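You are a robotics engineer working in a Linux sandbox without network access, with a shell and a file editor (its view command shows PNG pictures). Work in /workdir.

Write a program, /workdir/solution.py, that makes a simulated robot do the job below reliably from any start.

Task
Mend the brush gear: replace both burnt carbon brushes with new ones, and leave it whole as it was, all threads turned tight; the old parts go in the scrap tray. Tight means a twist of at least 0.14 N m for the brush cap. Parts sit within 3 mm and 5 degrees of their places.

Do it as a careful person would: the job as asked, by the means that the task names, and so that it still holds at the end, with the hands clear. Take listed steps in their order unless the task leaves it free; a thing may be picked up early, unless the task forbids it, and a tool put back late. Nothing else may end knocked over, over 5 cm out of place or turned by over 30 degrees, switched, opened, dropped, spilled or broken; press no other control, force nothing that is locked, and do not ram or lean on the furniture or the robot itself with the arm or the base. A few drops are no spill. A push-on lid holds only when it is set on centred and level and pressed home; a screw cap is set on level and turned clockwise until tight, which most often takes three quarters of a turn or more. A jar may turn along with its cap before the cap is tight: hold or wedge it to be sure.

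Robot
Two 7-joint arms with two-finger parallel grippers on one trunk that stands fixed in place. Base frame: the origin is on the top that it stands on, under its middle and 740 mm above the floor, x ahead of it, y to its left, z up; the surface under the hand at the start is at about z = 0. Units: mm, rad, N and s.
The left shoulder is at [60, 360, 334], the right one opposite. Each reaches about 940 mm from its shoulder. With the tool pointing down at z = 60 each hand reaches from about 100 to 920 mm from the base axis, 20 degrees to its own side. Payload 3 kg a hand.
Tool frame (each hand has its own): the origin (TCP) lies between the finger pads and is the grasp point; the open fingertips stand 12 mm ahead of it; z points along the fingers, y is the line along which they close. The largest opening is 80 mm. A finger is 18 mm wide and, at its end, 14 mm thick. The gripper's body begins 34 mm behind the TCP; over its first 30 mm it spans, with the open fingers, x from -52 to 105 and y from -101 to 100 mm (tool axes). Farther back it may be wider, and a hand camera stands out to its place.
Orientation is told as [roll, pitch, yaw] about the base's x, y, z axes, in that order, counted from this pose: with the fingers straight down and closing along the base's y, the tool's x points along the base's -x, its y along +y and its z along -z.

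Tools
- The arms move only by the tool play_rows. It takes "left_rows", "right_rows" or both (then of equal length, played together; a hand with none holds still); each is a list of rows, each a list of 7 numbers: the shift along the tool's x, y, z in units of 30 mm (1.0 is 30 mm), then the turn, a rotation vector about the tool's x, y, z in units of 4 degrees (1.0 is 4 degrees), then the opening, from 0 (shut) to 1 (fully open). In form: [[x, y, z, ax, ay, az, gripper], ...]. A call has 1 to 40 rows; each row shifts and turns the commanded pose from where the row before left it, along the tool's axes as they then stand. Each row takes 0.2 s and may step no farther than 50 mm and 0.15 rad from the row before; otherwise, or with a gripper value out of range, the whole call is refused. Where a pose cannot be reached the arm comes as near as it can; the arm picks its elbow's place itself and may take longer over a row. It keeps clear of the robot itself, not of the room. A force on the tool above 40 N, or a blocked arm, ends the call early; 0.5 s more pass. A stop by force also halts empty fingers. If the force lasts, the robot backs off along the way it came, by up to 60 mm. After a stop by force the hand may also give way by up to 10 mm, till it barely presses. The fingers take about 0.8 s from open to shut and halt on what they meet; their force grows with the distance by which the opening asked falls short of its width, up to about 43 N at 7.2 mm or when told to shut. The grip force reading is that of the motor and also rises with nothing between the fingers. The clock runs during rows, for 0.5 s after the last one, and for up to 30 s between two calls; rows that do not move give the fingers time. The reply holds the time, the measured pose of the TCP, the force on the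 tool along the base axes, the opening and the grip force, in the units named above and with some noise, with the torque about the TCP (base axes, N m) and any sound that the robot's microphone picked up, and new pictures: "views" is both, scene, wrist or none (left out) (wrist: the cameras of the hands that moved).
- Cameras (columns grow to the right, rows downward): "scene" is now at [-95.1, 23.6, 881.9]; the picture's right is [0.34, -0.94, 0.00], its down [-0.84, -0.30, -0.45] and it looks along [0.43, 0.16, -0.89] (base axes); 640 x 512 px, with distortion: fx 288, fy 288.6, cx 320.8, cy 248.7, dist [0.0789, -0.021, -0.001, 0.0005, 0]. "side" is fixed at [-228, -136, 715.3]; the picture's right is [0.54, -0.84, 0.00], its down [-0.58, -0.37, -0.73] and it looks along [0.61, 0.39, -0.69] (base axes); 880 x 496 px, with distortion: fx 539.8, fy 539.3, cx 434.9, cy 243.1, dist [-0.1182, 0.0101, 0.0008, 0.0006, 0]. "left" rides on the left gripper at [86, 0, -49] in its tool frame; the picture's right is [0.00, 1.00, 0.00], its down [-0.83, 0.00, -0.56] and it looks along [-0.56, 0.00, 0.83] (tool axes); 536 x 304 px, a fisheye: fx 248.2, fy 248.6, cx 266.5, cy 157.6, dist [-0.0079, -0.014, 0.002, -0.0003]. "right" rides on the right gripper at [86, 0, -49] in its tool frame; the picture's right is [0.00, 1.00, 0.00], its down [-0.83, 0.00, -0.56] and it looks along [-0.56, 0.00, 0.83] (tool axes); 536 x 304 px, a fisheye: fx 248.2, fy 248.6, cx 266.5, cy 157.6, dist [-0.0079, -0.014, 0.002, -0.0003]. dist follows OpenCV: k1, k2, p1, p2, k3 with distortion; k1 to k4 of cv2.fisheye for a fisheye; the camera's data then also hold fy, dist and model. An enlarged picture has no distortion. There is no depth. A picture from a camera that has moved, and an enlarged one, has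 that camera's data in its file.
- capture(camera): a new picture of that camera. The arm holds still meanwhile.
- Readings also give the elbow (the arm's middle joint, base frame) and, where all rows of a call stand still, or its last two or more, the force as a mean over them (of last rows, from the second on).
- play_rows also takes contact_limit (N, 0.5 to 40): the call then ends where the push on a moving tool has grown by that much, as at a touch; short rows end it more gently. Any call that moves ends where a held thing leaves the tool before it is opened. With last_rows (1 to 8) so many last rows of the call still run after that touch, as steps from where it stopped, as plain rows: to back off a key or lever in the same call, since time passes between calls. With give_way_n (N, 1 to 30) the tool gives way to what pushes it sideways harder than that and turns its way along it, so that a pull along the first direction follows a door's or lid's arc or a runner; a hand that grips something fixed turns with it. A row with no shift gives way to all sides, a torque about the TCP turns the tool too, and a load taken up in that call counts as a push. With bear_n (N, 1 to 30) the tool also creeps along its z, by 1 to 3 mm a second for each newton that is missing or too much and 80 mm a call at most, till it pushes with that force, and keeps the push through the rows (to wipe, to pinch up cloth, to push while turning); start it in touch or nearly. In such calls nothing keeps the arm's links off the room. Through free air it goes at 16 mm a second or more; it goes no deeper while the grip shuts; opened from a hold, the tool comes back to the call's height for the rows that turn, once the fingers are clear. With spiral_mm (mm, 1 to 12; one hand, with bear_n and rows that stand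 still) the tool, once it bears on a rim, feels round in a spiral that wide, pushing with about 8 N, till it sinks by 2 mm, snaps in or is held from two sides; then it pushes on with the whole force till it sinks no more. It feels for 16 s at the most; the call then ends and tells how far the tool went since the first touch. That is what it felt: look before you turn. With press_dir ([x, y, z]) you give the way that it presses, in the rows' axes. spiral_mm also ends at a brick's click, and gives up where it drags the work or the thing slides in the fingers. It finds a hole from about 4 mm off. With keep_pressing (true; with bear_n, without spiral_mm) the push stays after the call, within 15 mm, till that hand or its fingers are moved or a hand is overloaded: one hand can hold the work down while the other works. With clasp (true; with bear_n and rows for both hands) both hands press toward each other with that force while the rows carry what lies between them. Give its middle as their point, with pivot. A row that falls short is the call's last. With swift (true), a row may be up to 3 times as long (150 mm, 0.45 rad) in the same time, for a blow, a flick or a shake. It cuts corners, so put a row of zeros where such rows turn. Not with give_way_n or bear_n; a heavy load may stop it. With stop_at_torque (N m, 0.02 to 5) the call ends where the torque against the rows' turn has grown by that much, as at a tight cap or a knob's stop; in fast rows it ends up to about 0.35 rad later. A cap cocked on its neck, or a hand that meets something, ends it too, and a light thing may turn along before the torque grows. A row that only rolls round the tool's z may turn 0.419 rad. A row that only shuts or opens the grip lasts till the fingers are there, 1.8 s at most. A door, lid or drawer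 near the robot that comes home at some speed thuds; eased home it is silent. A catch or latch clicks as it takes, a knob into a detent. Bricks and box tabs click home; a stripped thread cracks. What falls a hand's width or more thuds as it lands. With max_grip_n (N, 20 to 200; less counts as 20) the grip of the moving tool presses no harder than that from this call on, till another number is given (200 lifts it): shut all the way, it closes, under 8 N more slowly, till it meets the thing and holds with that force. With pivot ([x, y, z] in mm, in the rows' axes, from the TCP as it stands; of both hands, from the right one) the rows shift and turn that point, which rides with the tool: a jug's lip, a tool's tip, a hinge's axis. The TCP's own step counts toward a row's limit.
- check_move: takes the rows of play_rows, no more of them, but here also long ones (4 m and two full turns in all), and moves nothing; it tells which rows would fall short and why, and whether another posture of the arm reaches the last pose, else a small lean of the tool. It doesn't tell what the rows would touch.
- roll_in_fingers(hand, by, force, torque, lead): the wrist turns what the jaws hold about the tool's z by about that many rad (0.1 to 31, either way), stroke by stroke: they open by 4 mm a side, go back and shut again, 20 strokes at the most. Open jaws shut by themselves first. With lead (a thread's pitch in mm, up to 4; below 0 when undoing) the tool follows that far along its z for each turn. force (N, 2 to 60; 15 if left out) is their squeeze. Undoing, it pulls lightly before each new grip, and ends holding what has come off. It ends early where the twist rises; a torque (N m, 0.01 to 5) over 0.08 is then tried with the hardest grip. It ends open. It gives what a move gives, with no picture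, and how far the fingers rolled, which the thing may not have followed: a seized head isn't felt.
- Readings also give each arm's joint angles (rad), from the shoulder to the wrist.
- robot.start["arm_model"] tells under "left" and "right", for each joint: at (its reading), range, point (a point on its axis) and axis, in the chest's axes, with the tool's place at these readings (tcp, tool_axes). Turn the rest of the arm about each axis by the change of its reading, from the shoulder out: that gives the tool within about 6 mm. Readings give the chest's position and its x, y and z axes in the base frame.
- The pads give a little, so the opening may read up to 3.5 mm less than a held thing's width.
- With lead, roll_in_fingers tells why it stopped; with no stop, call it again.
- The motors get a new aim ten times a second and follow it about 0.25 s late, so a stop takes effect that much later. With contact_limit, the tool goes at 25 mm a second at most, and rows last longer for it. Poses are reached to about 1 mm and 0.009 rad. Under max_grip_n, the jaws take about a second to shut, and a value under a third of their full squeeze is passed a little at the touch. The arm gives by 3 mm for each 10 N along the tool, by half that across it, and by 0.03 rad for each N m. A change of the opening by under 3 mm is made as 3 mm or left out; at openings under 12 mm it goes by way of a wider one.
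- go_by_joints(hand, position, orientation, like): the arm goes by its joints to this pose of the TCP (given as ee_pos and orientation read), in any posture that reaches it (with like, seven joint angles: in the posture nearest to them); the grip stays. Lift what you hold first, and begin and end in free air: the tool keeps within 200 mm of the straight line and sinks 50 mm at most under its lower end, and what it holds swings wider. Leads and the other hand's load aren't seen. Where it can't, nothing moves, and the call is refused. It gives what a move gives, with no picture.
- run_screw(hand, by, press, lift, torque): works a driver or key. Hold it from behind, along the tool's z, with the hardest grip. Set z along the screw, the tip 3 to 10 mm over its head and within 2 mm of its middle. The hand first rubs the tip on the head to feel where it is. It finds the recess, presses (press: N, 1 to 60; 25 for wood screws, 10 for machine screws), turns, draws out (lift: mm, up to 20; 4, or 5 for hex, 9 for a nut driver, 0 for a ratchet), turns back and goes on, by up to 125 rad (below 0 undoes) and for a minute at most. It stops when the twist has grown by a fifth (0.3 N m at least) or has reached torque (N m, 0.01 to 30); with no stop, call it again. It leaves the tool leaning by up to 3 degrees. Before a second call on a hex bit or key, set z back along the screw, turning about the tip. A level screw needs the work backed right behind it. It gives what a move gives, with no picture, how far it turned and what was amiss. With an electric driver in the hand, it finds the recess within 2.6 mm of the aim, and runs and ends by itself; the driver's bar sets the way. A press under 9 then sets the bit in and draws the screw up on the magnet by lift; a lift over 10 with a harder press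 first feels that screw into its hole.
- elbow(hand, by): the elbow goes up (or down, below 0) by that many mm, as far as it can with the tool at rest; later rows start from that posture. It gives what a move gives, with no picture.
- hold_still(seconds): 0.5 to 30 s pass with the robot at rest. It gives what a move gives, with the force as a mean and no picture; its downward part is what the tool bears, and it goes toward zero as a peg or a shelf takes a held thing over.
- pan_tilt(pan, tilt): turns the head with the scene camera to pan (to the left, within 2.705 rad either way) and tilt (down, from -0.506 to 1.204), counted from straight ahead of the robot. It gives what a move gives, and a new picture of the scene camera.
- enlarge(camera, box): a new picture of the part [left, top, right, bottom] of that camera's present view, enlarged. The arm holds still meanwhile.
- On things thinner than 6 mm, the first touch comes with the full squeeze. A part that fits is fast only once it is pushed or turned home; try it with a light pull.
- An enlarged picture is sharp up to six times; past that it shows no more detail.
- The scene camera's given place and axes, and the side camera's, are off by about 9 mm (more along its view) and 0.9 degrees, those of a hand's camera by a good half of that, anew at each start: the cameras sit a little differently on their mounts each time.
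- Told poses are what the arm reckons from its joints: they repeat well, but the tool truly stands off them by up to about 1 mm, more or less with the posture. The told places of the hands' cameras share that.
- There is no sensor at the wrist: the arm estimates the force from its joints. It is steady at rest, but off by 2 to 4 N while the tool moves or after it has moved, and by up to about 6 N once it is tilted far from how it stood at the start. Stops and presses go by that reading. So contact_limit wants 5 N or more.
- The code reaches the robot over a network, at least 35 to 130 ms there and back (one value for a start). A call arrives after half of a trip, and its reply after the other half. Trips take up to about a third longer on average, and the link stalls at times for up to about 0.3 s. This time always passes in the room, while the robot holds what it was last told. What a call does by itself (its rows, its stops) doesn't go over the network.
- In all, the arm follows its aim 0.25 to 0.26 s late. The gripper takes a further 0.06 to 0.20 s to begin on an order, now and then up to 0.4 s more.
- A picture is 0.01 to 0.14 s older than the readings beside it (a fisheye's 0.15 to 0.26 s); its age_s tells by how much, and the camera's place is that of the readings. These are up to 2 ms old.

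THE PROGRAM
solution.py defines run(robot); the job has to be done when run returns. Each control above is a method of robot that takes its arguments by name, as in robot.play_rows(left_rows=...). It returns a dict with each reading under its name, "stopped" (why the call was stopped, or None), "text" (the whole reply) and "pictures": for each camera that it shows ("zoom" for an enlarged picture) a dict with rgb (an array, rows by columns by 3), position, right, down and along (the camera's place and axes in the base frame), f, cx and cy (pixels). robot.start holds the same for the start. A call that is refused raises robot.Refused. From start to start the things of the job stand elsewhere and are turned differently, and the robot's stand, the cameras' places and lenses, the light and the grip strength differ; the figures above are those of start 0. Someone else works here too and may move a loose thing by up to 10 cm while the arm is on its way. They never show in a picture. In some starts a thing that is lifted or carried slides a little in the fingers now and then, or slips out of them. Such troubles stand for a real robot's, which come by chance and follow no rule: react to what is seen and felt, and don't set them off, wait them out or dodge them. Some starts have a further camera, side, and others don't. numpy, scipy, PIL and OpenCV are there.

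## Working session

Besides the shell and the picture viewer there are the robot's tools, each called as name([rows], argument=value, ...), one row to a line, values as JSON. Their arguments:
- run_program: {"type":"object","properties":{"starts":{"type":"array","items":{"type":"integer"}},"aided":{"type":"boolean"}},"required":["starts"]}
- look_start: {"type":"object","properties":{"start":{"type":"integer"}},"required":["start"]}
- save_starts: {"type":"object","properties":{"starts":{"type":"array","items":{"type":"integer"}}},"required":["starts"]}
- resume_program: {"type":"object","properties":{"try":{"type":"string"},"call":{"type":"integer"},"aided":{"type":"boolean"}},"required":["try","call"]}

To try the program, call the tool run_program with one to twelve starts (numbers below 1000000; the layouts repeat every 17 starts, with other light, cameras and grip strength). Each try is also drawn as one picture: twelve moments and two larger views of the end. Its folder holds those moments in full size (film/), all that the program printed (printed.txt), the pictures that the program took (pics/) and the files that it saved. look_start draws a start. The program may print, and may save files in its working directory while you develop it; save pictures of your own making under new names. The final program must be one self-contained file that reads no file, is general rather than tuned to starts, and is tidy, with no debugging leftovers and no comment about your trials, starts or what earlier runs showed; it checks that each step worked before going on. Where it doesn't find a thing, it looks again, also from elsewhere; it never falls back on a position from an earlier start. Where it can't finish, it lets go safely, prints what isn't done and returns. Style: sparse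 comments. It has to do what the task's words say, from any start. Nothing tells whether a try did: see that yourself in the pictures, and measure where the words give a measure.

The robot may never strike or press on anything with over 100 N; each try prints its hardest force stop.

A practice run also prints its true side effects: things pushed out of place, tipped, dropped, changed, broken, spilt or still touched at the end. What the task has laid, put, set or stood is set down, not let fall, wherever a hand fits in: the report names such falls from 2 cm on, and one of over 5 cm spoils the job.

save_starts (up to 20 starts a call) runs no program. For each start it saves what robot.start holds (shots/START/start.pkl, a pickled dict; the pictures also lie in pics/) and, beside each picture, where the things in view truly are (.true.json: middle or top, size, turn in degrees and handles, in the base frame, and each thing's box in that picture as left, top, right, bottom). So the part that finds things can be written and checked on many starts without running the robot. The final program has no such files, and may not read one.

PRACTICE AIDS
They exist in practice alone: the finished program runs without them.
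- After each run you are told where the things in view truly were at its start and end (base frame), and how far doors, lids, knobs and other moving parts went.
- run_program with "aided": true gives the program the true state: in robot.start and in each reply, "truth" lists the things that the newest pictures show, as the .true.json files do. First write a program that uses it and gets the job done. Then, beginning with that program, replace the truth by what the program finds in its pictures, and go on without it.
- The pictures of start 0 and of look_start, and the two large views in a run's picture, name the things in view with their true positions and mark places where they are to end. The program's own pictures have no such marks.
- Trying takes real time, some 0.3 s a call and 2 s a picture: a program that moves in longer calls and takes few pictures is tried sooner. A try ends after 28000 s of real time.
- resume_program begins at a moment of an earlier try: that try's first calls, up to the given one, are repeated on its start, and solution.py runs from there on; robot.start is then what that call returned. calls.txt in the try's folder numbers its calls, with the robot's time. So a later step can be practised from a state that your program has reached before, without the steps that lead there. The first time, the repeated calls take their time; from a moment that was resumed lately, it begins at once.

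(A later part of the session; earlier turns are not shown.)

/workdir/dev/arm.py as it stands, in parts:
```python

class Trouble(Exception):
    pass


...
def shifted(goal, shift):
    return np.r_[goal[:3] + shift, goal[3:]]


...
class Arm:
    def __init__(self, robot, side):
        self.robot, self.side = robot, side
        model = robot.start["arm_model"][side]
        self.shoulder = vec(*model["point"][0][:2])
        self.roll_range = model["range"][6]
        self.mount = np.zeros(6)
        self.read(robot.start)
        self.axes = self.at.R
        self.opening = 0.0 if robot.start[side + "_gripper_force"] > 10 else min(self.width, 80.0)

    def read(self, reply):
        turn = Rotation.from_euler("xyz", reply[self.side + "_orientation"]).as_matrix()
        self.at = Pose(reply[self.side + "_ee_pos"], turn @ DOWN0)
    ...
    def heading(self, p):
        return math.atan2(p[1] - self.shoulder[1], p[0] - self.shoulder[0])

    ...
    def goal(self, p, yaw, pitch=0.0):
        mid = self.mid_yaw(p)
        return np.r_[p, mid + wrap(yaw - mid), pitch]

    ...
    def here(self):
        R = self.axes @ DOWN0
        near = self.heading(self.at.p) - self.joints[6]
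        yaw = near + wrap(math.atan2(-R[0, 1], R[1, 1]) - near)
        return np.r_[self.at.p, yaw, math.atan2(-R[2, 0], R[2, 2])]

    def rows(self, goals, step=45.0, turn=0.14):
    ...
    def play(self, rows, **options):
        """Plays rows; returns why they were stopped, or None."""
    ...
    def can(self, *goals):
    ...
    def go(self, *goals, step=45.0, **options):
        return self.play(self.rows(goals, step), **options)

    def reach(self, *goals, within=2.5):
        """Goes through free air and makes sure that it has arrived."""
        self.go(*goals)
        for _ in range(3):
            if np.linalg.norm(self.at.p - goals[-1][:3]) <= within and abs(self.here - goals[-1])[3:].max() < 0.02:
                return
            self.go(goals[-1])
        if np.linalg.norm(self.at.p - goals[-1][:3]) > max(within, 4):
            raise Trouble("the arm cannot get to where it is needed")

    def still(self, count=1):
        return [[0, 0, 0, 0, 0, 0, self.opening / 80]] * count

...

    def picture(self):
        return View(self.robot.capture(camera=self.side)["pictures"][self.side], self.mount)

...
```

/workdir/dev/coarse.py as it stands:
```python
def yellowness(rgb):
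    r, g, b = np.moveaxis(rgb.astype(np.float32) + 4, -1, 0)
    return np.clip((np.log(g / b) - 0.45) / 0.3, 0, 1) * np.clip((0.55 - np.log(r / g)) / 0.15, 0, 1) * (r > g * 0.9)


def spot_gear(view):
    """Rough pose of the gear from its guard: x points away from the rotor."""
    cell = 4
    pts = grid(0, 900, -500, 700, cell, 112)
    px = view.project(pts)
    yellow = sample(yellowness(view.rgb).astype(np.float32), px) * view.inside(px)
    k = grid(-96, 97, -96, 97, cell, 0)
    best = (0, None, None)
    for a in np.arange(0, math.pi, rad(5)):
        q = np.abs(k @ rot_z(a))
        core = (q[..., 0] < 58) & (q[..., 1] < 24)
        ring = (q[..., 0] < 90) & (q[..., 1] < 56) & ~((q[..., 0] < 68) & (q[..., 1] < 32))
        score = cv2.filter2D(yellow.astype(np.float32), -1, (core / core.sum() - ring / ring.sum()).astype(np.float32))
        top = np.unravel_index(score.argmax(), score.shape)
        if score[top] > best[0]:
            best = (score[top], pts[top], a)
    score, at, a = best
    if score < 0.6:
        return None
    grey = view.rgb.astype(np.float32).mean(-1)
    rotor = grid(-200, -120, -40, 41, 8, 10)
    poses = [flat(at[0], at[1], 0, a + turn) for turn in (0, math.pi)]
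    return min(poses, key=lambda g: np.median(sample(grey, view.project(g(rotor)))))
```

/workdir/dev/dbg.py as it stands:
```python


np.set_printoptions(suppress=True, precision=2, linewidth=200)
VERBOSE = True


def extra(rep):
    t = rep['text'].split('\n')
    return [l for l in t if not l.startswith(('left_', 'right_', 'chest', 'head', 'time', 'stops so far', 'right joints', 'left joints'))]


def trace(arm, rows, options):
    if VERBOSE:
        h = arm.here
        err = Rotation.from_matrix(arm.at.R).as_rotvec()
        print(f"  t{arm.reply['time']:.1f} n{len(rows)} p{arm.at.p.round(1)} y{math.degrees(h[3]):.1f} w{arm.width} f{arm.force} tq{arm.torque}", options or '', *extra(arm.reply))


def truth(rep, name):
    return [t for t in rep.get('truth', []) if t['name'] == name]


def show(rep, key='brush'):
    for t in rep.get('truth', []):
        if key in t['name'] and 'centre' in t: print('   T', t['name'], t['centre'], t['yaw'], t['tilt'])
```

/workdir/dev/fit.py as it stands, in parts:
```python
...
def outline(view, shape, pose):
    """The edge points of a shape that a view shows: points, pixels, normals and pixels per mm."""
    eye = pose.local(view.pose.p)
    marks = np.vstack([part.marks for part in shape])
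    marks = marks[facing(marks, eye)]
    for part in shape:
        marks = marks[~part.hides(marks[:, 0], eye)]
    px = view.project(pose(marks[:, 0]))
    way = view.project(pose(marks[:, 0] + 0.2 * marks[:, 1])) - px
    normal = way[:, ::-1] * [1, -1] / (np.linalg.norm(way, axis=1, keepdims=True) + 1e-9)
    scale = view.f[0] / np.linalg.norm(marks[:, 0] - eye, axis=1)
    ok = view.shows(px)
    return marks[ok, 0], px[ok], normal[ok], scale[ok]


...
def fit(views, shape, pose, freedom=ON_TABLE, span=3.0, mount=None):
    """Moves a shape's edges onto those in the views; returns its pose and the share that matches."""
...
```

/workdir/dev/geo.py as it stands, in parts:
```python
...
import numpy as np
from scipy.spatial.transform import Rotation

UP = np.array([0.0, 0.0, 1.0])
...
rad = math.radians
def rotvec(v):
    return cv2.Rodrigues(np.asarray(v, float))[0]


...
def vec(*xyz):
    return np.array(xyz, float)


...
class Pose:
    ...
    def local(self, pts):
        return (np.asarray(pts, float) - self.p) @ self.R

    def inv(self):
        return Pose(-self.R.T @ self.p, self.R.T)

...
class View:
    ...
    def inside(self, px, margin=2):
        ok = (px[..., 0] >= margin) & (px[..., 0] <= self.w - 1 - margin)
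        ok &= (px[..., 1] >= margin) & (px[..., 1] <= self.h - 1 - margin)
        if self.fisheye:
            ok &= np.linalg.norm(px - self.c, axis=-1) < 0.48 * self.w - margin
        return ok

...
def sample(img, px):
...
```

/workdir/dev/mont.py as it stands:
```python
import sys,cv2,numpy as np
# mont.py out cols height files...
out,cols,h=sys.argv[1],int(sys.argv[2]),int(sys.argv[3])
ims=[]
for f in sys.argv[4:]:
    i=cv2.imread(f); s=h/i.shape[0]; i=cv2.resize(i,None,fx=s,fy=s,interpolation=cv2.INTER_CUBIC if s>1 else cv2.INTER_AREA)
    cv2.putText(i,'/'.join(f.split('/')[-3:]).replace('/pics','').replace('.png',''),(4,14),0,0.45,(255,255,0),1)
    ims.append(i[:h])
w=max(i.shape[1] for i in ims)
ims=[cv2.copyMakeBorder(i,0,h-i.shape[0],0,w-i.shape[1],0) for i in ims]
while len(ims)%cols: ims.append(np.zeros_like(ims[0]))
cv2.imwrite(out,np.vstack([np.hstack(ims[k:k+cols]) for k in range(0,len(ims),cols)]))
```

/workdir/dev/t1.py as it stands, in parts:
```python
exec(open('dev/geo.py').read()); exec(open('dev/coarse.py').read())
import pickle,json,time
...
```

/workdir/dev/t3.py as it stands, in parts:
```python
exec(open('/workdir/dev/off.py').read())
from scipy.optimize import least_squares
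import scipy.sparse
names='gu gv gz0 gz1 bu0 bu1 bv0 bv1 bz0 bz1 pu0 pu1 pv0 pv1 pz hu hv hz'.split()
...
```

View /workdir/tmp/m.png

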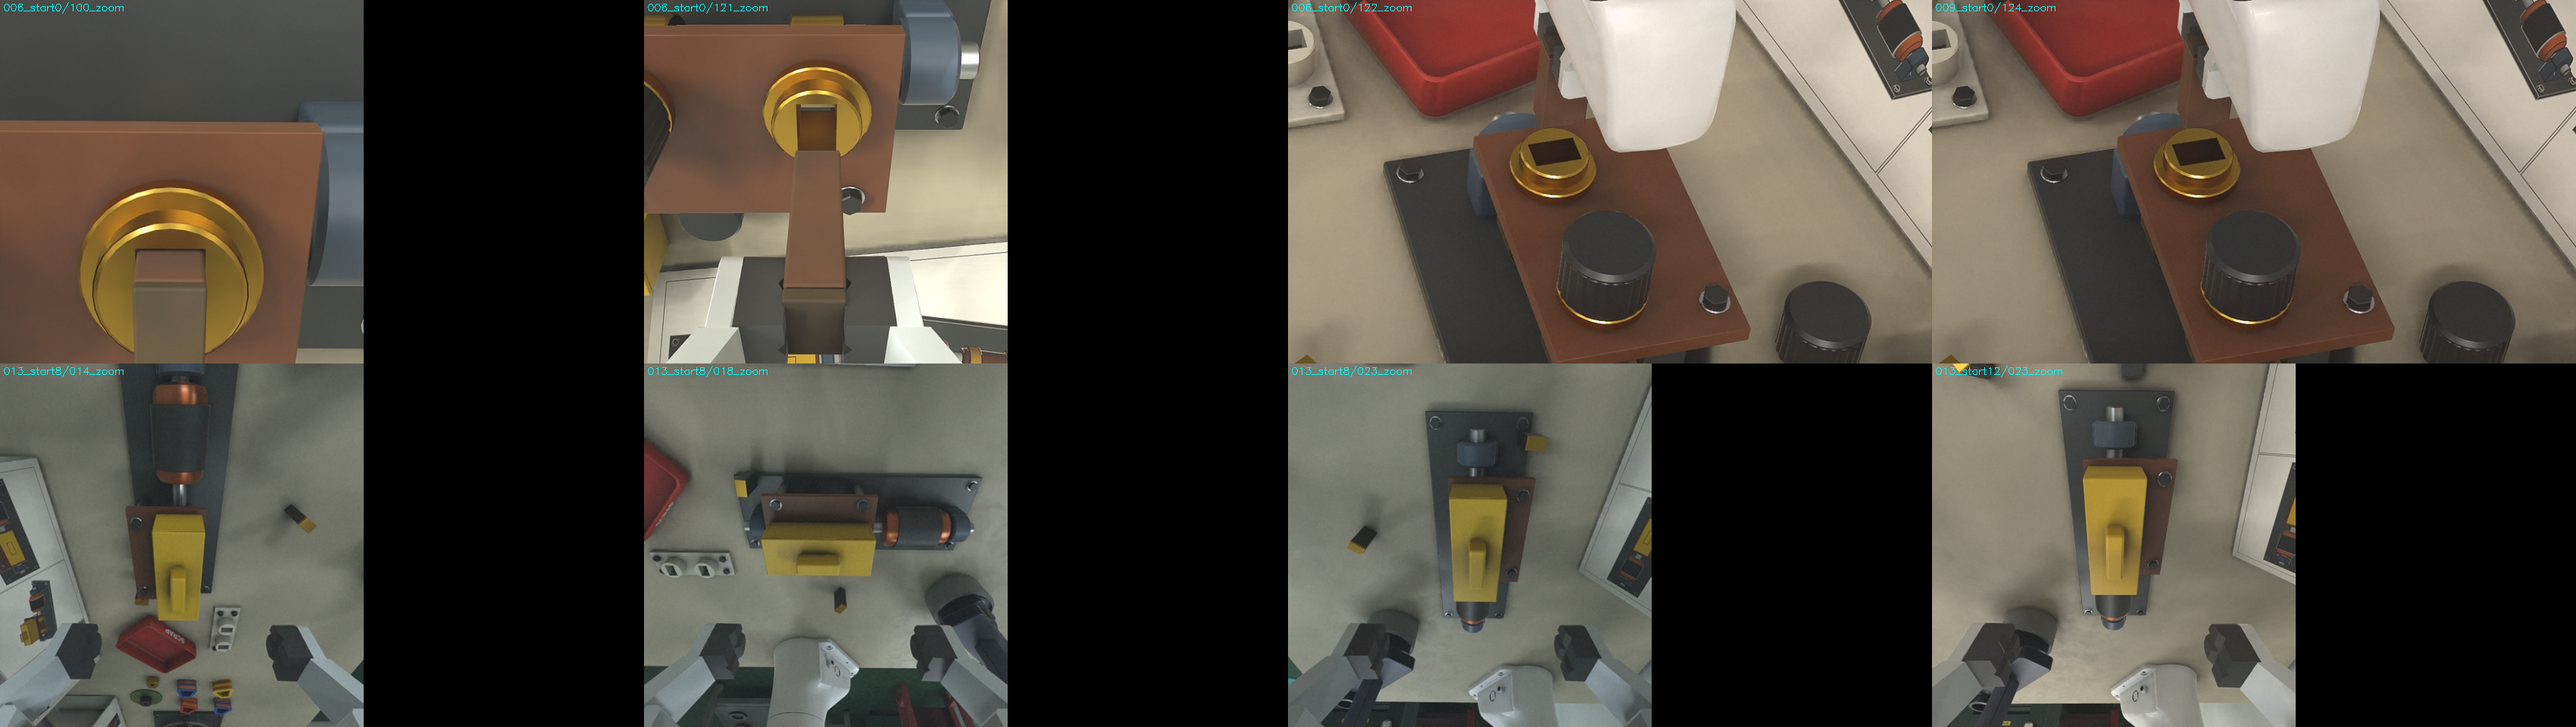

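```bash
cd /workdir; for f in runs/013_start0/pics/{004,009,028}_zoom.json runs/009_start0/pics/141_zoom.json runs/013_start0/pics/008_right.json runs/013_start1/pics/009_zoom.json runs/013_start1/pics/008_right.json; do cat $f; echo; done; grep -i enlarge runs/013_start0/calls.txt | head -8; cat dev/geo.py | sed -n 55,120p
```

```text
{"position": [-95.2, 23.5, 881.9], "right": [0.3419, -0.9398, 0.0], "down": [-0.8369, -0.3045, -0.4548], "along": [0.4274, 0.1555, -0.8906], "f": 818.5, "cx": 359.6, "cy": 207.7, "age_s": 0.041}
{"position": [136.8, 141.1, 368.9], "right": [0.5746, 0.8185, 0.0004], "down": [0.675, -0.4742, 0.5653], "along": [0.4628, -0.3245, -0.8249], "f": 317.5, "cx": 269.1, "cy": 281.8, "age_s": 0.161}
{"position": [230.0, 3.8, 249.0], "right": [-0.7044, 0.7098, 0.0012], "down": [0.5854, 0.58, 0.5665], "along": [0.4014, 0.3998, -0.824], "f": 586.7, "cx": 269.4, "cy": 260.6, "age_s": 0.183}
{"position": [377.3, 28.9, 181.9], "right": [-0.7016, -0.7126, -0.0013], "down": [-0.59, 0.5797, 0.562], "along": [-0.3997, 0.3951, -0.8271], "f": 809.5, "cx": 261.7, "cy": -8.0, "age_s": 0.175}
{"position": [136.7, 141.1, 368.8], "right": [0.5748, 0.8183, 0.0006], "down": [0.6746, -0.4744, 0.5656], "along": [0.4631, -0.3247, -0.8247], "f": 248.2, "cx": 266.5, "cy": 157.6, "fy": 248.6, "dist": [-0.0079, -0.014, 0.002, -0.0003], "model": "fisheye", "age_s": 0.187}
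{"position": [154.4, 181.2, 368.1], "right": [0.576, 0.8174, 0.0005], "down": [0.6756, -0.4764, 0.5627], "along": [0.4602, -0.3237, -0.8267], "f": 317.5, "cx": 269.1, "cy": 281.8, "age_s": 0.23}
{"position": [154.6, 181.2, 368.2], "right": [0.576, 0.8174, 0.0007], "down": [0.6754, -0.4763, 0.5631], "along": [0.4606, -0.3238, -0.8264], "f": 248.2, "cx": 266.5, "cy": 157.6, "fy": 248.6, "dist": [-0.0079, -0.014, 0.002, -0.0003], "model": "fisheye", "age_s": 0.243}
3 7.3 s enlarge
8 11.2 s enlarge
12 14.2 s enlarge
16 17.8 s enlarge
20 21.3 s enlarge
24 30.4 s enlarge
27 32.9 s enlarge
30 35.9 s enlarge

class View:
    """One picture with its lens and its place; `mount` holds the camera's own error."""

    def __init__(self, pic, mount=None):
        self.rgb = np.ascontiguousarray(pic["rgb"])
        self.h, self.w = self.rgb.shape[:2]
        self.told = Pose(pic["position"], np.column_stack([pic["right"], pic["down"], pic["along"]]))
        self.told.R = Rotation.from_matrix(self.told.R).as_matrix()
        self.f = vec(pic["f"], pic.get("fy", pic["f"]))
        self.c = vec(pic["cx"], pic["cy"])
        self.dist = pic.get("dist")
        self.fisheye = pic.get("model") == "fisheye"
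        self.mount = np.zeros(6) if mount is None else mount
        self.clear = np.ones((self.h, self.w), np.float32)
        self.soft = cv2.GaussianBlur(self.rgb.astype(np.float32), (0, 0), 0.9)
        level = cv2.GaussianBlur(self.soft.mean(-1), (0, 0), 3)[..., None] + 0.2 * np.median(self.soft)
        self.slope = np.dstack([np.gradient(self.soft, axis=1), np.gradient(self.soft, axis=0)]) / level
        self.grain = max(0.006, np.percentile(np.linalg.norm(self.slope[..., :3], axis=-1)[self.soft.max(-1) > 12], 45))

    @property
    def pose(self):
        return self.told * Pose(self.mount[:3], rotvec(self.mount[3:]))

    def project(self, pts, pose=None):
        q = (pose or self.pose).local(pts)
        if self.fisheye:
            r = np.hypot(q[..., 0], q[..., 1]) + 1e-9
            t = np.minimum(np.arctan2(r, q[..., 2]), 1.5)
            t2, k = t * t, self.dist
            xy = q[..., :2] * (t * (1 + t2 * (k[0] + t2 * (k[1] + t2 * (k[2] + t2 * k[3])))) / r)[..., None]
        else:
            xy = q[..., :2] / np.maximum(q[..., 2:], 1e-3)
            if self.dist is not None:
                k1, k2, p1, p2, k3 = self.dist
                x, y = xy[..., 0], xy[..., 1]
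                r2 = np.minimum(x * x + y * y, 2.6)
                g = 1 + r2 * (k1 + r2 * (k2 + r2 * k3))
                xy = np.stack([x * g + 2 * p1 * x * y + p2 * (r2 + 2 * x * x),
                               y * g + p1 * (r2 + 2 * y * y) + 2 * p2 * x * y], -1)
        return np.clip(xy * self.f + self.c, -1e4, 1e4)

    def inside(self, px, margin=2):
        ok = (px[..., 0] >= margin) & (px[..., 0] <= self.w - 1 - margin)
        ok &= (px[..., 1] >= margin) & (px[..., 1] <= self.h - 1 - margin)
        if self.fisheye:
            ok &= np.linalg.norm(px - self.c, axis=-1) < 0.48 * self.w - margin
        return ok

    def shows(self, px, margin=3):
        return self.inside(px, margin) & (sample(self.clear, px) > 0.99)

    def cover(self, pts, grow=3):
        hull = cv2.convexHull(self.project(pts).astype(np.int32))
        cv2.fillConvexPoly(self.clear, hull, 0)
        cv2.polylines(self.clear, [hull], True, 0, 2 * grow)


def sample(img, px):
    shape = px.shape[:-1]
    m = px.reshape(-1, 2).astype(np.float32)
    pad = 1024 - len(m) % 1024
    m = np.vstack([m, np.zeros((pad, 2), np.float32)]).reshape(-1, 1024, 2)
    out = cv2.remap(img, m, None, cv2.INTER_LINEAR, borderMode=cv2.BORDER_REPLICATE)
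    out = out.reshape(-1, *img.shape[2:])
    return out[:len(out) - pad].reshape(*shape, *img.shape[2:])
```

```bash
cd /workdir; cp dev/geo.py dev/geo_old.py; python - <<'E'
s=open('dev/geo.py').read()
a=s.index('class View:'); b=s.index('def sample(')
view='''def camera_pose(pic):
    axes = np.column_stack([pic["right"], pic["down"], pic["along"]])
    return Pose(pic["position"], Rotation.from_matrix(axes).as_matrix())


class View:
    """An enlarged picture with its camera; `mount` is how the camera sits off its told place."""

    def __init__(self, pic, mount=None):
        self.pic = pic
        self.told, self.f, self.c = camera_pose(pic), pic["f"], vec(pic["cx"], pic["cy"])
        self.mount = np.zeros(6) if mount is None else mount
        self.soft = cv2.GaussianBlur(np.asarray(pic["rgb"], np.float32), (0, 0), 0.9) + 2
        self.h, self.w = self.soft.shape[:2]
        self.clear = np.pad(np.ones((self.h - 4, self.w - 4), np.float32), 2)
        level = cv2.GaussianBlur(self.soft.mean(-1), (0, 0), 3)[..., None] + 0.2 * np.median(self.soft)
        self.slope = np.dstack([np.gradient(self.soft, axis=1), np.gradient(self.soft, axis=0)]) / level
        self.grain = max(0.006, np.percentile(np.linalg.norm(self.slope[..., :3], axis=-1), 45))

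    def reduced(self, k):
        rgb = cv2.resize(self.pic["rgb"], None, fx=k, fy=k, interpolation=cv2.INTER_AREA)
        cx, cy = (self.c + 0.5) * k - 0.5
        small = View({**self.pic, "rgb": rgb, "f": self.f * k, "cx": cx, "cy": cy}, self.mount)
        small.clear *= cv2.resize(self.clear, None, fx=k, fy=k, interpolation=cv2.INTER_AREA) > 0.99
        return small

    @property
    def pose(self):
        return self.told * Pose(self.mount[:3], rotvec(self.mount[3:]))

    def project(self, pts, pose=None):
        q = (pose or self.pose).local(pts)
        return np.clip(q[..., :2] / np.maximum(q[..., 2:], 1e-3) * self.f + self.c, -1e4, 1e4)

    def shows(self, px):
        return sample(self.clear, px) > 0.99

    def cover(self, pts):
        hull = cv2.convexHull(self.project(pts).astype(np.int32))
        cv2.fillConvexPoly(self.clear, hull, 0)
        cv2.polylines(self.clear, [hull], True, 0, 5)


'''
s=s[:a]+view+s[b:]
s=s.replace("from scipy.spatial.transform","from scipy.optimize import least_squares\nfrom scipy.spatial.transform")
open('dev/geo.py','w').write(s)
s=open('dev/fit.py').read()
s=s.replace('view.f[0]','view.f')
open('dev/fit.py','w').write(s)
s=open('dev/coarse.py').read()
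s=s.replace('yellowness(view.rgb).astype(np.float32), px) * view.inside(px)','yellowness(view.soft).astype(np.float32), px) * view.shows(px)').replace('view.rgb.astype(np.float32).mean(-1)','view.soft.mean(-1)')
open('dev/coarse.py','w').write(s)
s=open('dev/arm.py').read()
a=s.index('    def picture(self):')
s=s[:a]+'''    def look(self, at=None, size=0.0):
        """An enlarged picture of the hand's camera: wide, or of what lies within `size` of a point."""
        middle, half = self.lens_centre, 150.0
        if at is not None:
            q = (self.at * self.lens * Pose(self.mount[:3], rotvec(self.mount[3:]))).local(at)
            off = np.hypot(q[0], q[1]) + 1e-6
            middle = middle + self.lens_f * math.atan2(off, q[2]) * q[:2] / off
            half = np.clip(self.lens_f * math.atan(size / np.linalg.norm(q)), 45, half)
        middle = np.clip(middle, half, self.frame - half)
        box = np.r_[middle - half, middle + half].round().astype(int).tolist()
        view = View(self.robot.enlarge(camera=self.side, box=box)["pictures"]["zoom"], self.mount)
        for side in (-1, 1):
            view.cover(self.at((FINGER + [0, self.width / 2, 0]) * [1, side, 1]))
        return view
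'''
s=s.replace('''        self.axes = self.at.R
        self.opening''','''        self.axes = self.at.R
        pic = robot.start["pictures"][side]
        self.lens = self.at.inv() * camera_pose(pic)
        self.lens_f, self.lens_centre, self.frame = pic["f"], vec(pic["cx"], pic["cy"]), vec(*pic["rgb"].shape[1::-1])
        self.opening''',1)
s=s.replace('''class Trouble(Exception):''','''FINGER = np.array([(x, y, z) for x in (-10, 10) for y, z in ((0, 13), (15, 13), (50, -34), (8, -34), (0, -10))], float)


class Trouble(Exception):''')
s=s.replace('''        self.go(*goals)
        for _''','''        self.play(self.rows(goals) + self.still())
        for _''').replace('''            self.go(goals[-1])
''','''            self.play(self.rows(goals[-1:]) + self.still())
''')
open('dev/arm.py','w').write(s)
E
cat > dev/e12.py <<'E'


def run(robot):
    global VERBOSE
    VERBOSE = False
    L = Arm(robot, 'left'); A = Arm(robot, 'right')
    G = spot_gear(View(robot.enlarge(camera='scene', box=[120, 60, 520, 420])['pictures']['zoom']))
    arc = [np.r_[L.shoulder + 480 * vec(math.cos(a), math.sin(a)), 480, a, 0] for a in np.radians([30, 70, 110])]
    L.reach(*arc)
    a = rad(152)
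    r = robot.go_by_joints(hand='left', position=[*(L.shoulder + 520 * vec(math.cos(a), math.sin(a))), 480], orientation=[0, 0, a], like=[-a, 0.1, 0, 1.5, 0, 1.4, 0])
    print(r['left_elbow'], r['left_joint angles'], r['time'])
    A.reach(shifted(A.here, UP * max(0, 340 - A.at.p[2])))
    def shot(u, vv, z, yaw):
        g = A.goal(G([u, vv, z]), G.yaw + rad(yaw))
        ok = A.can(g)
        if not ok: print('no', u, vv, z, yaw, A.why); return
        A.reach(g)
        A.look()
    shot(40, -200, 340, 90)
    shot(0, 0, 340, 0)
    shot(0, 0, 230, -80)
    shot(0, 0, 230, 5)
    shot(0, 0, 230, 95)
    shot(0, 0, 230, 185)
    shot(230, 90, 290, 170)
    shot(130, 150, 290, 60)
    shot(-20, 190, 290, -60)
    for t in truth(robot.start, 'new carbon brush'):
        c = vec(*t['centre'])
        for yaw in (100, 180):
            h = A.heading(c) + rad(yaw - 100)
            g = A.goal(vec(c[0], c[1], 150) - 40 * vec(math.cos(h), math.sin(h), 0), h)
            via = [np.r_[A.here[:2], 200, A.here[3:]], np.r_[g[:2], 200, g[3:]], g]
            if A.can(*via):
                A.reach(*via); A.look(c, 55)
            else: print('no look', c, A.why)
    print(A.reply['time'])
E
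cat dev/geo.py dev/coarse.py dev/arm.py dev/dbg.py dev/e12.py > solution.py; python -c "import solution"
```

```text
(no output)
```

run_program(starts=[35,36,37,41,42,44,45,46,47,48,49,50], aided=true)

```text
start 35: the program ran to its end; ended at 43 s after 37 calls; force stops 0; side effects: none; picture: runs/014_start35/film.png
truly, at the start (base frame, mm): new carbon brush middle [231.0, 426.0, 23.0], turned 59.0 degrees; new carbon brush middle [340.0, 293.0, 23.0], turned 44.0 degrees; brush guard middle [325.0, 99.0, 104.0], turned -135.0 degrees; scrap top [487.0, 224.0, 4.0], turned -30.0 degrees; yellow coil middle [559.0, 495.0, 12.0], turned -116.0 degrees; leaflet middle [639.0, 59.0, 133.0], turned -130.0 degrees; blue coil middle [626.0, 428.0, 12.0], turned -139.0 degrees; blue coil middle [626.0, 569.0, 12.0], turned -150.0 degrees; scrap tray middle [487.0, 224.0, 15.0], turned -30.0 degrees; red coil middle [689.0, 499.0, 12.0], turned -155.0 degrees; hand nut middle [668.0, 350.0, 8.0], turned -135.0 degrees
truly, at the end (base frame, mm): new carbon brush middle [231.0, 426.0, 23.0], turned 59.0 degrees; new carbon brush middle [340.0, 293.0, 23.0], turned 44.0 degrees; brush guard middle [325.0, 99.0, 104.0], turned -135.0 degrees; scrap top [487.0, 224.0, 4.0], turned -30.0 degrees; scrap tray middle [487.0, 224.0, 15.0], turned -30.0 degrees; yellow coil middle [559.0, 495.0, 12.0], turned -116.0 degrees; blue coil middle [626.0, 428.0, 12.0], turned -139.0 degrees; hand nut middle [668.0, 350.0, 8.0], turned -135.0 degrees; leaflet middle [639.0, 59.0, 133.0], turned -130.0 degrees; red coil middle [689.0, 499.0, 12.0], turned -155.0 degrees; blue coil middle [626.0, 569.0, 12.0], turned -150.0 degrees; connection board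 middle [757.0, 403.0, 9.0], turned -135.0 degrees
[16.0, 363.0, 658.1] [-2.196, -0.148, -0.422, 1.845, -0.059, 1.429, 0.045] 8.8
no -20 190 290 -60 right hand would fall short: row 2, 3 (row 2: the arm would meet the other arm; short by 45.0 mm and 0.611 rad; another posture of the arm reaches the last pose)
no look [231. 426.  23.] right hand would fall short: row 2, 3 (row 2: the arm would meet the other arm; short by 59.0 mm and 0.279 rad; no clear posture reaches the last pose from here; it does with the tool turned by [0.227, 0.14, 0.0] rad about the base axes)
no look [231. 426.  23.] right hand would fall short: row 3, 4 (row 3: the arm would meet the other arm; short by 13.0 mm and 0.122 rad; no clear posture reaches the last pose from here; it does with the tool turned by [0.244, -0.105, 0.0] rad about the base axes)
43.1

start 36: the program ran to its end; ended at 46 s after 37 calls; force stops 0; side effects: none; picture: runs/014_start36/film.png
truly, at the start (base frame, mm): new carbon brush middle [259.0, 173.0, 23.0], turned 34.0 degrees; new carbon brush middle [384.0, 428.0, 23.0], turned -92.0 degrees; brush guard middle [325.0, 99.0, 104.0], turned -135.0 degrees; scrap top [512.0, 263.0, 4.0], turned 54.0 degrees; leaflet middle [550.0, -36.0, 133.0], turned -120.0 degrees; yellow coil middle [559.0, 495.0, 12.0], turned -116.0 degrees; scrap tray middle [512.0, 263.0, 15.0], turned 54.0 degrees
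truly, at the end (base frame, mm): new carbon brush middle [259.0, 173.0, 23.0], turned 34.0 degrees; new carbon brush middle [384.0, 428.0, 23.0], turned -92.0 degrees; brush guard middle [325.0, 99.0, 104.0], turned -135.0 degrees; scrap top [512.0, 263.0, 4.0], turned 54.0 degrees; scrap tray middle [512.0, 263.0, 15.0], turned 54.0 degrees; leaflet middle [550.0, -36.0, 133.0], turned -120.0 degrees; hand nut middle [668.0, 350.0, 8.0], turned -135.0 degrees; blue coil middle [626.0, 428.0, 12.0], turned -139.0 degrees
[15.9, 364.0, 658.1] [-2.224, -0.143, -0.4, 1.841, -0.052, 1.435, 0.038] 8.5
no -20 190 290 -60 right hand would fall short: row 2, 3 (row 2: the arm would meet the other arm; short by 29.0 mm and 0.384 rad; another posture of the arm reaches the last pose)
no look [384. 428.  23.] right hand would fall short: row 4, 5 (row 4: the arm is stretched; short by 8.0 mm and 0.052 rad; no clear posture reaches the last pose from here; it does with the tool turned by [0.489, 0.209, 0.0] rad about the base axes)
no look [384. 428.  23.] right hand would fall short: row 3, 4 (row 3: the arm is stretched; short by 42.0 mm and 0.0 rad; no clear posture reaches the last pose from here)
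45.1

start 37: the program ran to its end; ended at 58 s after 41 calls; force stops 0; side effects: none; picture: runs/014_start37/film.png
truly, at the start (base frame, mm): new carbon brush middle [94.0, 56.0, 23.0], turned -133.0 degrees; new carbon brush middle [189.0, 81.0, 23.0], turned 163.0 degrees; brush guard middle [219.0, -7.0, 104.0], turned -135.0 degrees; scrap top [369.0, 123.0, 4.0], turned 135.0 degrees; hand nut middle [562.0, 244.0, 8.0], turned -135.0 degrees; connection board middle [651.0, 297.0, 9.0], turned -135.0 degrees; blue coil middle [520.0, 322.0, 12.0], turned -139.0 degrees; leaflet middle [510.0, -24.0, 133.0], turned -135.0 degrees; red coil middle [583.0, 392.0, 12.0], turned -155.0 degrees; yellow coil middle [453.0, 389.0, 12.0], turned -116.0 degrees; blue coil middle [520.0, 463.0, 12.0], turned -150.0 degrees; leaflet middle [918.0, 312.0, 133.0], turned -135.0 degrees; scrap tray middle [369.0, 123.0, 15.0], turned 135.0 degrees
truly, at the end (base frame, mm): new carbon brush middle [94.0, 56.0, 23.0], turned -133.0 degrees; new carbon brush middle [189.0, 81.0, 23.0], turned 163.0 degrees; brush guard middle [219.0, -7.0, 104.0], turned -135.0 degrees; scrap top [369.0, 123.0, 4.0], turned 135.0 degrees; scrap tray middle [369.0, 123.0, 15.0], turned 135.0 degrees; leaflet middle [510.0, -24.0, 133.0], turned -135.0 degrees; hand nut middle [562.0, 244.0, 8.0], turned -135.0 degrees; blue coil middle [520.0, 322.0, 12.0], turned -139.0 degrees; yellow coil middle [453.0, 389.0, 12.0], turned -116.0 degrees
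[16.9, 364.1, 657.9] [-2.225, -0.147, -0.394, 1.845, -0.058, 1.428, 0.04] 11.0
no look [94. 56. 23.] right hand would fall short: row 5 (row 5: the arm would meet the robot's body; short by 25.0 mm and 0.0 rad; no clear posture reaches the last pose from here; it does with the tool turned by [-0.262, 0.017, 0.0] rad about the base axes)
58.4

start 41: the program ran to its end; ended at 54 s after 43 calls; force stops 0; side effects: none; picture: runs/014_start41/film.png
truly, at the start (base frame, mm): new carbon brush middle [529.0, 237.0, 23.0], turned 172.0 degrees; new carbon brush middle [159.0, 182.0, 23.0], turned -9.0 degrees; brush guard middle [290.0, 64.0, 104.0], turned -135.0 degrees; scrap top [458.0, 144.0, 4.0], turned 134.0 degrees; leaflet middle [590.0, -2.0, 133.0], turned -136.0 degrees; yellow coil middle [523.0, 460.0, 12.0], turned -116.0 degrees; blue coil middle [590.0, 534.0, 12.0], turned -150.0 degrees; blue coil middle [590.0, 392.0, 12.0], turned -139.0 degrees; red coil middle [654.0, 463.0, 12.0], turned -155.0 degrees; hand nut middle [633.0, 315.0, 8.0], turned -135.0 degrees; scrap tray middle [458.0, 144.0, 15.0], turned 134.0 degrees; connection board middle [721.0, 368.0, 9.0], turned -135.0 degrees
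truly, at the end (base frame, mm): new carbon brush middle [529.0, 237.0, 23.0], turned 172.0 degrees; new carbon brush middle [159.0, 182.0, 23.0], turned -9.0 degrees; brush guard middle [290.0, 64.0, 104.0], turned -135.0 degrees; scrap top [458.0, 144.0, 4.0], turned 134.0 degrees; scrap tray middle [458.0, 144.0, 15.0], turned 134.0 degrees; leaflet middle [590.0, -2.0, 133.0], turned -136.0 degrees
[15.9, 365.1, 658.1] [-2.227, -0.143, -0.394, 1.841, -0.052, 1.435, 0.038] 7.9
53.7

start 42: the program ran to its end; ended at 56 s after 43 calls; force stops 0; side effects: none; picture: runs/014_start42/film.png
truly, at the start (base frame, mm): new carbon brush middle [394.0, 89.0, 31.0], turned 41.0 degrees; new carbon brush middle [156.0, 149.0, 23.0], turned 9.0 degrees; brush guard middle [290.0, 64.0, 104.0], turned -135.0 degrees; scrap top [503.0, 215.0, 4.0], turned -91.0 degrees; leaflet middle [559.0, -50.0, 133.0], turned -136.0 degrees; yellow coil middle [523.0, 460.0, 12.0], turned -116.0 degrees; blue coil middle [590.0, 392.0, 12.0], turned -139.0 degrees; blue coil middle [590.0, 534.0, 12.0], turned -150.0 degrees; red coil middle [654.0, 463.0, 12.0], turned -155.0 degrees; hand nut middle [633.0, 315.0, 8.0], turned -135.0 degrees; scrap tray middle [503.0, 215.0, 15.0], turned -91.0 degrees; connection board middle [721.0, 368.0, 9.0], turned -135.0 degrees
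truly, at the end (base frame, mm): new carbon brush middle [394.0, 89.0, 31.0], turned 41.0 degrees; new carbon brush middle [156.0, 149.0, 23.0], turned 9.0 degrees; brush guard middle [290.0, 64.0, 104.0], turned -135.0 degrees; scrap top [503.0, 215.0, 4.0], turned -91.0 degrees; scrap tray middle [503.0, 215.0, 15.0], turned -91.0 degrees; leaflet middle [559.0, -50.0, 133.0], turned -136.0 degrees
[16.2, 364.9, 658.1] [-2.224, -0.143, -0.4, 1.838, -0.049, 1.436, 0.037] 8.3
55.9

start 44: the program ran to its end; ended at 56 s after 43 calls; force stops 0; side effects: none; picture: runs/014_start44/film.png
truly, at the start (base frame, mm): new carbon brush middle [215.0, 248.0, 23.0], turned 82.0 degrees; new carbon brush middle [275.0, 221.0, 23.0], turned -135.0 degrees; brush guard middle [290.0, 64.0, 104.0], turned -135.0 degrees; scrap top [459.0, 222.0, 4.0], turned -135.0 degrees; leaflet middle [531.0, 22.0, 133.0], turned -136.0 degrees; yellow coil middle [523.0, 460.0, 12.0], turned -116.0 degrees; blue coil middle [590.0, 392.0, 12.0], turned -139.0 degrees; scrap tray middle [459.0, 222.0, 15.0], turned -135.0 degrees; hand nut middle [633.0, 315.0, 8.0], turned -135.0 degrees; blue coil middle [590.0, 534.0, 12.0], turned -150.0 degrees; red coil middle [654.0, 463.0, 12.0], turned -155.0 degrees
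truly, at the end (base frame, mm): new carbon brush middle [215.0, 248.0, 23.0], turned 82.0 degrees; new carbon brush middle [275.0, 221.0, 23.0], turned -135.0 degrees; brush guard middle [290.0, 64.0, 104.0], turned -135.0 degrees; scrap top [459.0, 222.0, 4.0], turned -135.0 degrees; scrap tray middle [459.0, 222.0, 15.0], turned -135.0 degrees; leaflet middle [531.0, 22.0, 133.0], turned -136.0 degrees; yellow coil middle [523.0, 460.0, 12.0], turned -116.0 degrees; blue coil middle [590.0, 392.0, 12.0], turned -139.0 degrees; hand nut middle [633.0, 315.0, 8.0], turned -135.0 degrees
[15.9, 364.0, 658.0] [-2.215, -0.145, -0.407, 1.841, -0.058, 1.435, 0.044] 8.8
55.6

start 45: the program ran to its end; ended at 55 s after 41 calls; force stops 0; side effects: none; picture: runs/014_start45/film.png
truly, at the start (base frame, mm): new carbon brush middle [232.0, 167.0, 23.0], turned 140.0 degrees; new carbon brush middle [460.0, 364.0, 23.0], turned -171.0 degrees; brush guard middle [290.0, 64.0, 104.0], turned -135.0 degrees; scrap top [492.0, 188.0, 4.0], turned -117.0 degrees; leaflet middle [561.0, -50.0, 133.0], turned -142.0 degrees; scrap tray middle [492.0, 188.0, 15.0], turned -117.0 degrees; yellow coil middle [523.0, 460.0, 12.0], turned -116.0 degrees; blue coil middle [590.0, 392.0, 12.0], turned -139.0 degrees
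truly, at the end (base frame, mm): new carbon brush middle [232.0, 167.0, 23.0], turned 140.0 degrees; new carbon brush middle [460.0, 364.0, 23.0], turned -171.0 degrees; brush guard middle [290.0, 64.0, 104.0], turned -135.0 degrees; scrap top [492.0, 188.0, 4.0], turned -117.0 degrees; yellow coil middle [523.0, 460.0, 12.0], turned -116.0 degrees; scrap tray middle [492.0, 188.0, 15.0], turned -117.0 degrees; blue coil middle [590.0, 392.0, 12.0], turned -139.0 degrees; hand nut middle [633.0, 315.0, 8.0], turned -135.0 degrees; red coil middle [654.0, 463.0, 12.0], turned -155.0 degrees; blue coil middle [590.0, 534.0, 12.0], turned -150.0 degrees; connection board middle [721.0, 368.0, 9.0], turned -135.0 degrees; leaflet middle [561.0, -50.0, 133.0], turned -142.0 degrees
[17.0, 364.1, 657.9] [-2.225, -0.145, -0.396, 1.843, -0.058, 1.431, 0.042] 9.1
no look [460. 364.  23.] right hand would fall short: row 3, 4 (row 3: the arm is stretched; short by 25.0 mm and 0.628 rad; no clear posture reaches the last pose from here; it does with the tool turned by [0.401, -0.332, 0.0] rad about the base axes)
54.3

start 46: the program ran to its end; ended at 50 s after 41 calls; force stops 0; side effects: none; picture: runs/014_start46/film.png
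truly, at the start (base frame, mm): new carbon brush middle [296.0, 248.0, 23.0], turned 165.0 degrees; new carbon brush middle [406.0, 158.0, 6.0], turned 85.0 degrees; brush guard middle [290.0, 64.0, 104.0], turned -135.0 degrees; scrap top [484.0, 214.0, 4.0], turned -146.0 degrees; leaflet middle [561.0, -9.0, 133.0], turned -127.0 degrees; yellow coil middle [523.0, 460.0, 12.0], turned -116.0 degrees; blue coil middle [590.0, 534.0, 12.0], turned -150.0 degrees; blue coil middle [590.0, 392.0, 12.0], turned -139.0 degrees; red coil middle [654.0, 463.0, 12.0], turned -155.0 degrees; hand nut middle [633.0, 315.0, 8.0], turned -135.0 degrees; scrap tray middle [484.0, 214.0, 15.0], turned -146.0 degrees; connection board middle [721.0, 368.0, 9.0], turned -135.0 degrees
truly, at the end (base frame, mm): new carbon brush middle [296.0, 248.0, 23.0], turned 165.0 degrees; new carbon brush middle [406.0, 158.0, 6.0], turned 85.0 degrees; brush guard middle [290.0, 64.0, 104.0], turned -135.0 degrees; scrap top [484.0, 214.0, 4.0], turned -146.0 degrees; scrap tray middle [484.0, 214.0, 15.0], turned -146.0 degrees; leaflet middle [561.0, -9.0, 133.0], turned -127.0 degrees; hand nut middle [633.0, 315.0, 8.0], turned -135.0 degrees; blue coil middle [590.0, 392.0, 12.0], turned -139.0 degrees; yellow coil middle [523.0, 460.0, 12.0], turned -116.0 degrees; connection board middle [721.0, 368.0, 9.0], turned -135.0 degrees; red coil middle [654.0, 463.0, 12.0], turned -155.0 degrees
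[17.2, 363.9, 657.9] [-2.231, -0.147, -0.389, 1.845, -0.056, 1.428, 0.042] 8.0
no -20 190 290 -60 right hand would fall short: row 2, 3 (row 2: the arm would meet the other arm; short by 32.0 mm and 0.436 rad; another posture of the arm reaches the last pose)
49.6

start 47: the program ran to its end; ended at 48 s after 39 calls; force stops 0; side effects: none; picture: runs/014_start47/film.png
truly, at the start (base frame, mm): new carbon brush middle [327.0, 311.0, 23.0], turned 62.0 degrees; new carbon brush middle [430.0, 430.0, 23.0], turned 156.0 degrees; brush guard middle [290.0, 64.0, 104.0], turned -135.0 degrees; scrap top [462.0, 209.0, 4.0], turned -146.0 degrees; leaflet middle [558.0, -40.0, 133.0], turned -144.0 degrees; yellow coil middle [523.0, 460.0, 12.0], turned -116.0 degrees; blue coil middle [590.0, 392.0, 12.0], turned -139.0 degrees; blue coil middle [590.0, 534.0, 12.0], turned -150.0 degrees; red coil middle [654.0, 463.0, 12.0], turned -155.0 degrees; hand nut middle [633.0, 315.0, 8.0], turned -135.0 degrees
truly, at the end (base frame, mm): new carbon brush middle [327.0, 311.0, 23.0], turned 62.0 degrees; new carbon brush middle [430.0, 430.0, 23.0], turned 156.0 degrees; brush guard middle [290.0, 64.0, 104.0], turned -135.0 degrees; scrap top [462.0, 209.0, 4.0], turned -146.0 degrees; scrap tray middle [462.0, 209.0, 15.0], turned -146.0 degrees; yellow coil middle [523.0, 460.0, 12.0], turned -116.0 degrees; blue coil middle [590.0, 392.0, 12.0], turned -139.0 degrees; hand nut middle [633.0, 315.0, 8.0], turned -135.0 degrees; blue coil middle [590.0, 534.0, 12.0], turned -150.0 degrees; red coil middle [654.0, 463.0, 12.0], turned -155.0 degrees; leaflet middle [558.0, -40.0, 133.0], turned -144.0 degrees; connection board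 middle [721.0, 368.0, 9.0], turned -135.0 degrees
[16.0, 362.9, 658.0] [-2.203, -0.147, -0.415, 1.843, -0.058, 1.435, 0.042] 8.7
no look [430. 430.  23.] right hand would fall short: row 4, 5 (row 4: the arm is stretched; short by 29.0 mm and 0.349 rad; no clear posture reaches the last pose from here; it does with the tool turned by [0.471, -0.227, 0.0] rad about the base axes)
no look [430. 430.  23.] right hand would fall short: row 3, 4 (row 3: the arm is stretched; short by 64.0 mm and 0.035 rad; no clear posture reaches the last pose from here)
47.6

start 48: the program ran to its end; ended at 55 s after 43 calls; force stops 0; side effects: none; picture: runs/014_start48/film.png
truly, at the start (base frame, mm): new carbon brush middle [399.0, 200.0, 6.0], turned -172.0 degrees; new carbon brush middle [164.0, 131.0, 23.0], turned 95.0 degrees; brush guard middle [290.0, 64.0, 104.0], turned -135.0 degrees; scrap top [495.0, 240.0, 4.0], turned -128.0 degrees; leaflet middle [612.0, 7.0, 133.0], turned -143.0 degrees; yellow coil middle [523.0, 460.0, 12.0], turned -116.0 degrees; blue coil middle [590.0, 534.0, 12.0], turned -150.0 degrees; blue coil middle [590.0, 392.0, 12.0], turned -139.0 degrees; red coil middle [654.0, 463.0, 12.0], turned -155.0 degrees; hand nut middle [633.0, 315.0, 8.0], turned -135.0 degrees; scrap tray middle [495.0, 240.0, 15.0], turned -128.0 degrees; connection board middle [721.0, 368.0, 9.0], turned -135.0 degrees
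truly, at the end (base frame, mm): new carbon brush middle [399.0, 200.0, 6.0], turned -172.0 degrees; new carbon brush middle [164.0, 131.0, 23.0], turned 95.0 degrees; brush guard middle [290.0, 64.0, 104.0], turned -135.0 degrees; scrap top [495.0, 240.0, 4.0], turned -128.0 degrees; scrap tray middle [495.0, 240.0, 15.0], turned -128.0 degrees; leaflet middle [612.0, 7.0, 133.0], turned -143.0 degrees
[16.9, 364.2, 658.0] [-2.227, -0.147, -0.394, 1.845, -0.054, 1.429, 0.045] 8.2
55.3

start 49: the program ran to its end; ended at 53 s after 43 calls; force stops 0; side effects: none; picture: runs/014_start49/film.png
truly, at the start (base frame, mm): new carbon brush middle [382.0, -24.0, 23.0], turned -84.0 degrees; new carbon brush middle [241.0, 256.0, 23.0], turned 0.0 degrees; brush guard middle [290.0, 64.0, 104.0], turned -135.0 degrees; scrap top [490.0, 194.0, 4.0], turned -147.0 degrees; leaflet middle [556.0, -63.0, 133.0], turned -142.0 degrees; yellow coil middle [523.0, 460.0, 12.0], turned -116.0 degrees; blue coil middle [590.0, 392.0, 12.0], turned -139.0 degrees; blue coil middle [590.0, 534.0, 12.0], turned -150.0 degrees; red coil middle [654.0, 463.0, 12.0], turned -155.0 degrees; hand nut middle [633.0, 315.0, 8.0], turned -135.0 degrees; scrap tray middle [490.0, 194.0, 15.0], turned -147.0 degrees; connection board middle [721.0, 368.0, 9.0], turned -135.0 degrees
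truly, at the end (base frame, mm): new carbon brush middle [382.0, -24.0, 23.0], turned -84.0 degrees; new carbon brush middle [241.0, 256.0, 23.0], turned 0.0 degrees; brush guard middle [290.0, 64.0, 104.0], turned -135.0 degrees; scrap top [490.0, 194.0, 4.0], turned -147.0 degrees; scrap tray middle [490.0, 194.0, 15.0], turned -147.0 degrees; yellow coil middle [523.0, 460.0, 12.0], turned -116.0 degrees; blue coil middle [590.0, 392.0, 12.0], turned -139.0 degrees; hand nut middle [633.0, 315.0, 8.0], turned -135.0 degrees; leaflet middle [556.0, -63.0, 133.0], turned -142.0 degrees
[16.2, 364.9, 658.0] [-2.222, -0.143, -0.4, 1.84, -0.054, 1.435, 0.037] 8.2
53.2

start 50: the program ran to its end; ended at 57 s after 43 calls; force stops 0; side effects: none; picture: runs/014_start50/film.png
truly, at the start (base frame, mm): new carbon brush middle [154.0, 131.0, 23.0], turned -133.0 degrees; new carbon brush middle [326.0, -24.0, 23.0], turned 0.0 degrees; brush guard middle [290.0, 64.0, 104.0], turned -135.0 degrees; scrap top [487.0, 162.0, 4.0], turned -129.0 degrees; leaflet middle [539.0, -44.0, 133.0], turned -135.0 degrees; blue coil middle [590.0, 392.0, 12.0], turned -139.0 degrees; yellow coil middle [523.0, 460.0, 12.0], turned -116.0 degrees; hand nut middle [633.0, 315.0, 8.0], turned -135.0 degrees; red coil middle [654.0, 463.0, 12.0], turned -155.0 degrees; blue coil middle [590.0, 534.0, 12.0], turned -150.0 degrees; connection board middle [721.0, 368.0, 9.0], turned -135.0 degrees; scrap tray middle [487.0, 162.0, 15.0], turned -129.0 degrees
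truly, at the end (base frame, mm): new carbon brush middle [154.0, 131.0, 23.0], turned -133.0 degrees; new carbon brush middle [326.0, -24.0, 23.0], turned 0.0 degrees; brush guard middle [290.0, 64.0, 104.0], turned -135.0 degrees; scrap top [487.0, 162.0, 4.0], turned -129.0 degrees; leaflet middle [539.0, -44.0, 133.0], turned -135.0 degrees; scrap tray middle [487.0, 162.0, 15.0], turned -129.0 degrees
[17.1, 364.0, 657.9] [-2.218, -0.147, -0.401, 1.841, -0.054, 1.433, 0.044] 8.8
56.6
```

```bash
cd /workdir; python dev/mont.py tmp/m.png 5 400 $(ls runs/014_start46/pics/*zoom.png | head -13) $(ls runs/014_start42/pics/*zoom.png | tail -4 | head -2)
```

```text
(no output)
```

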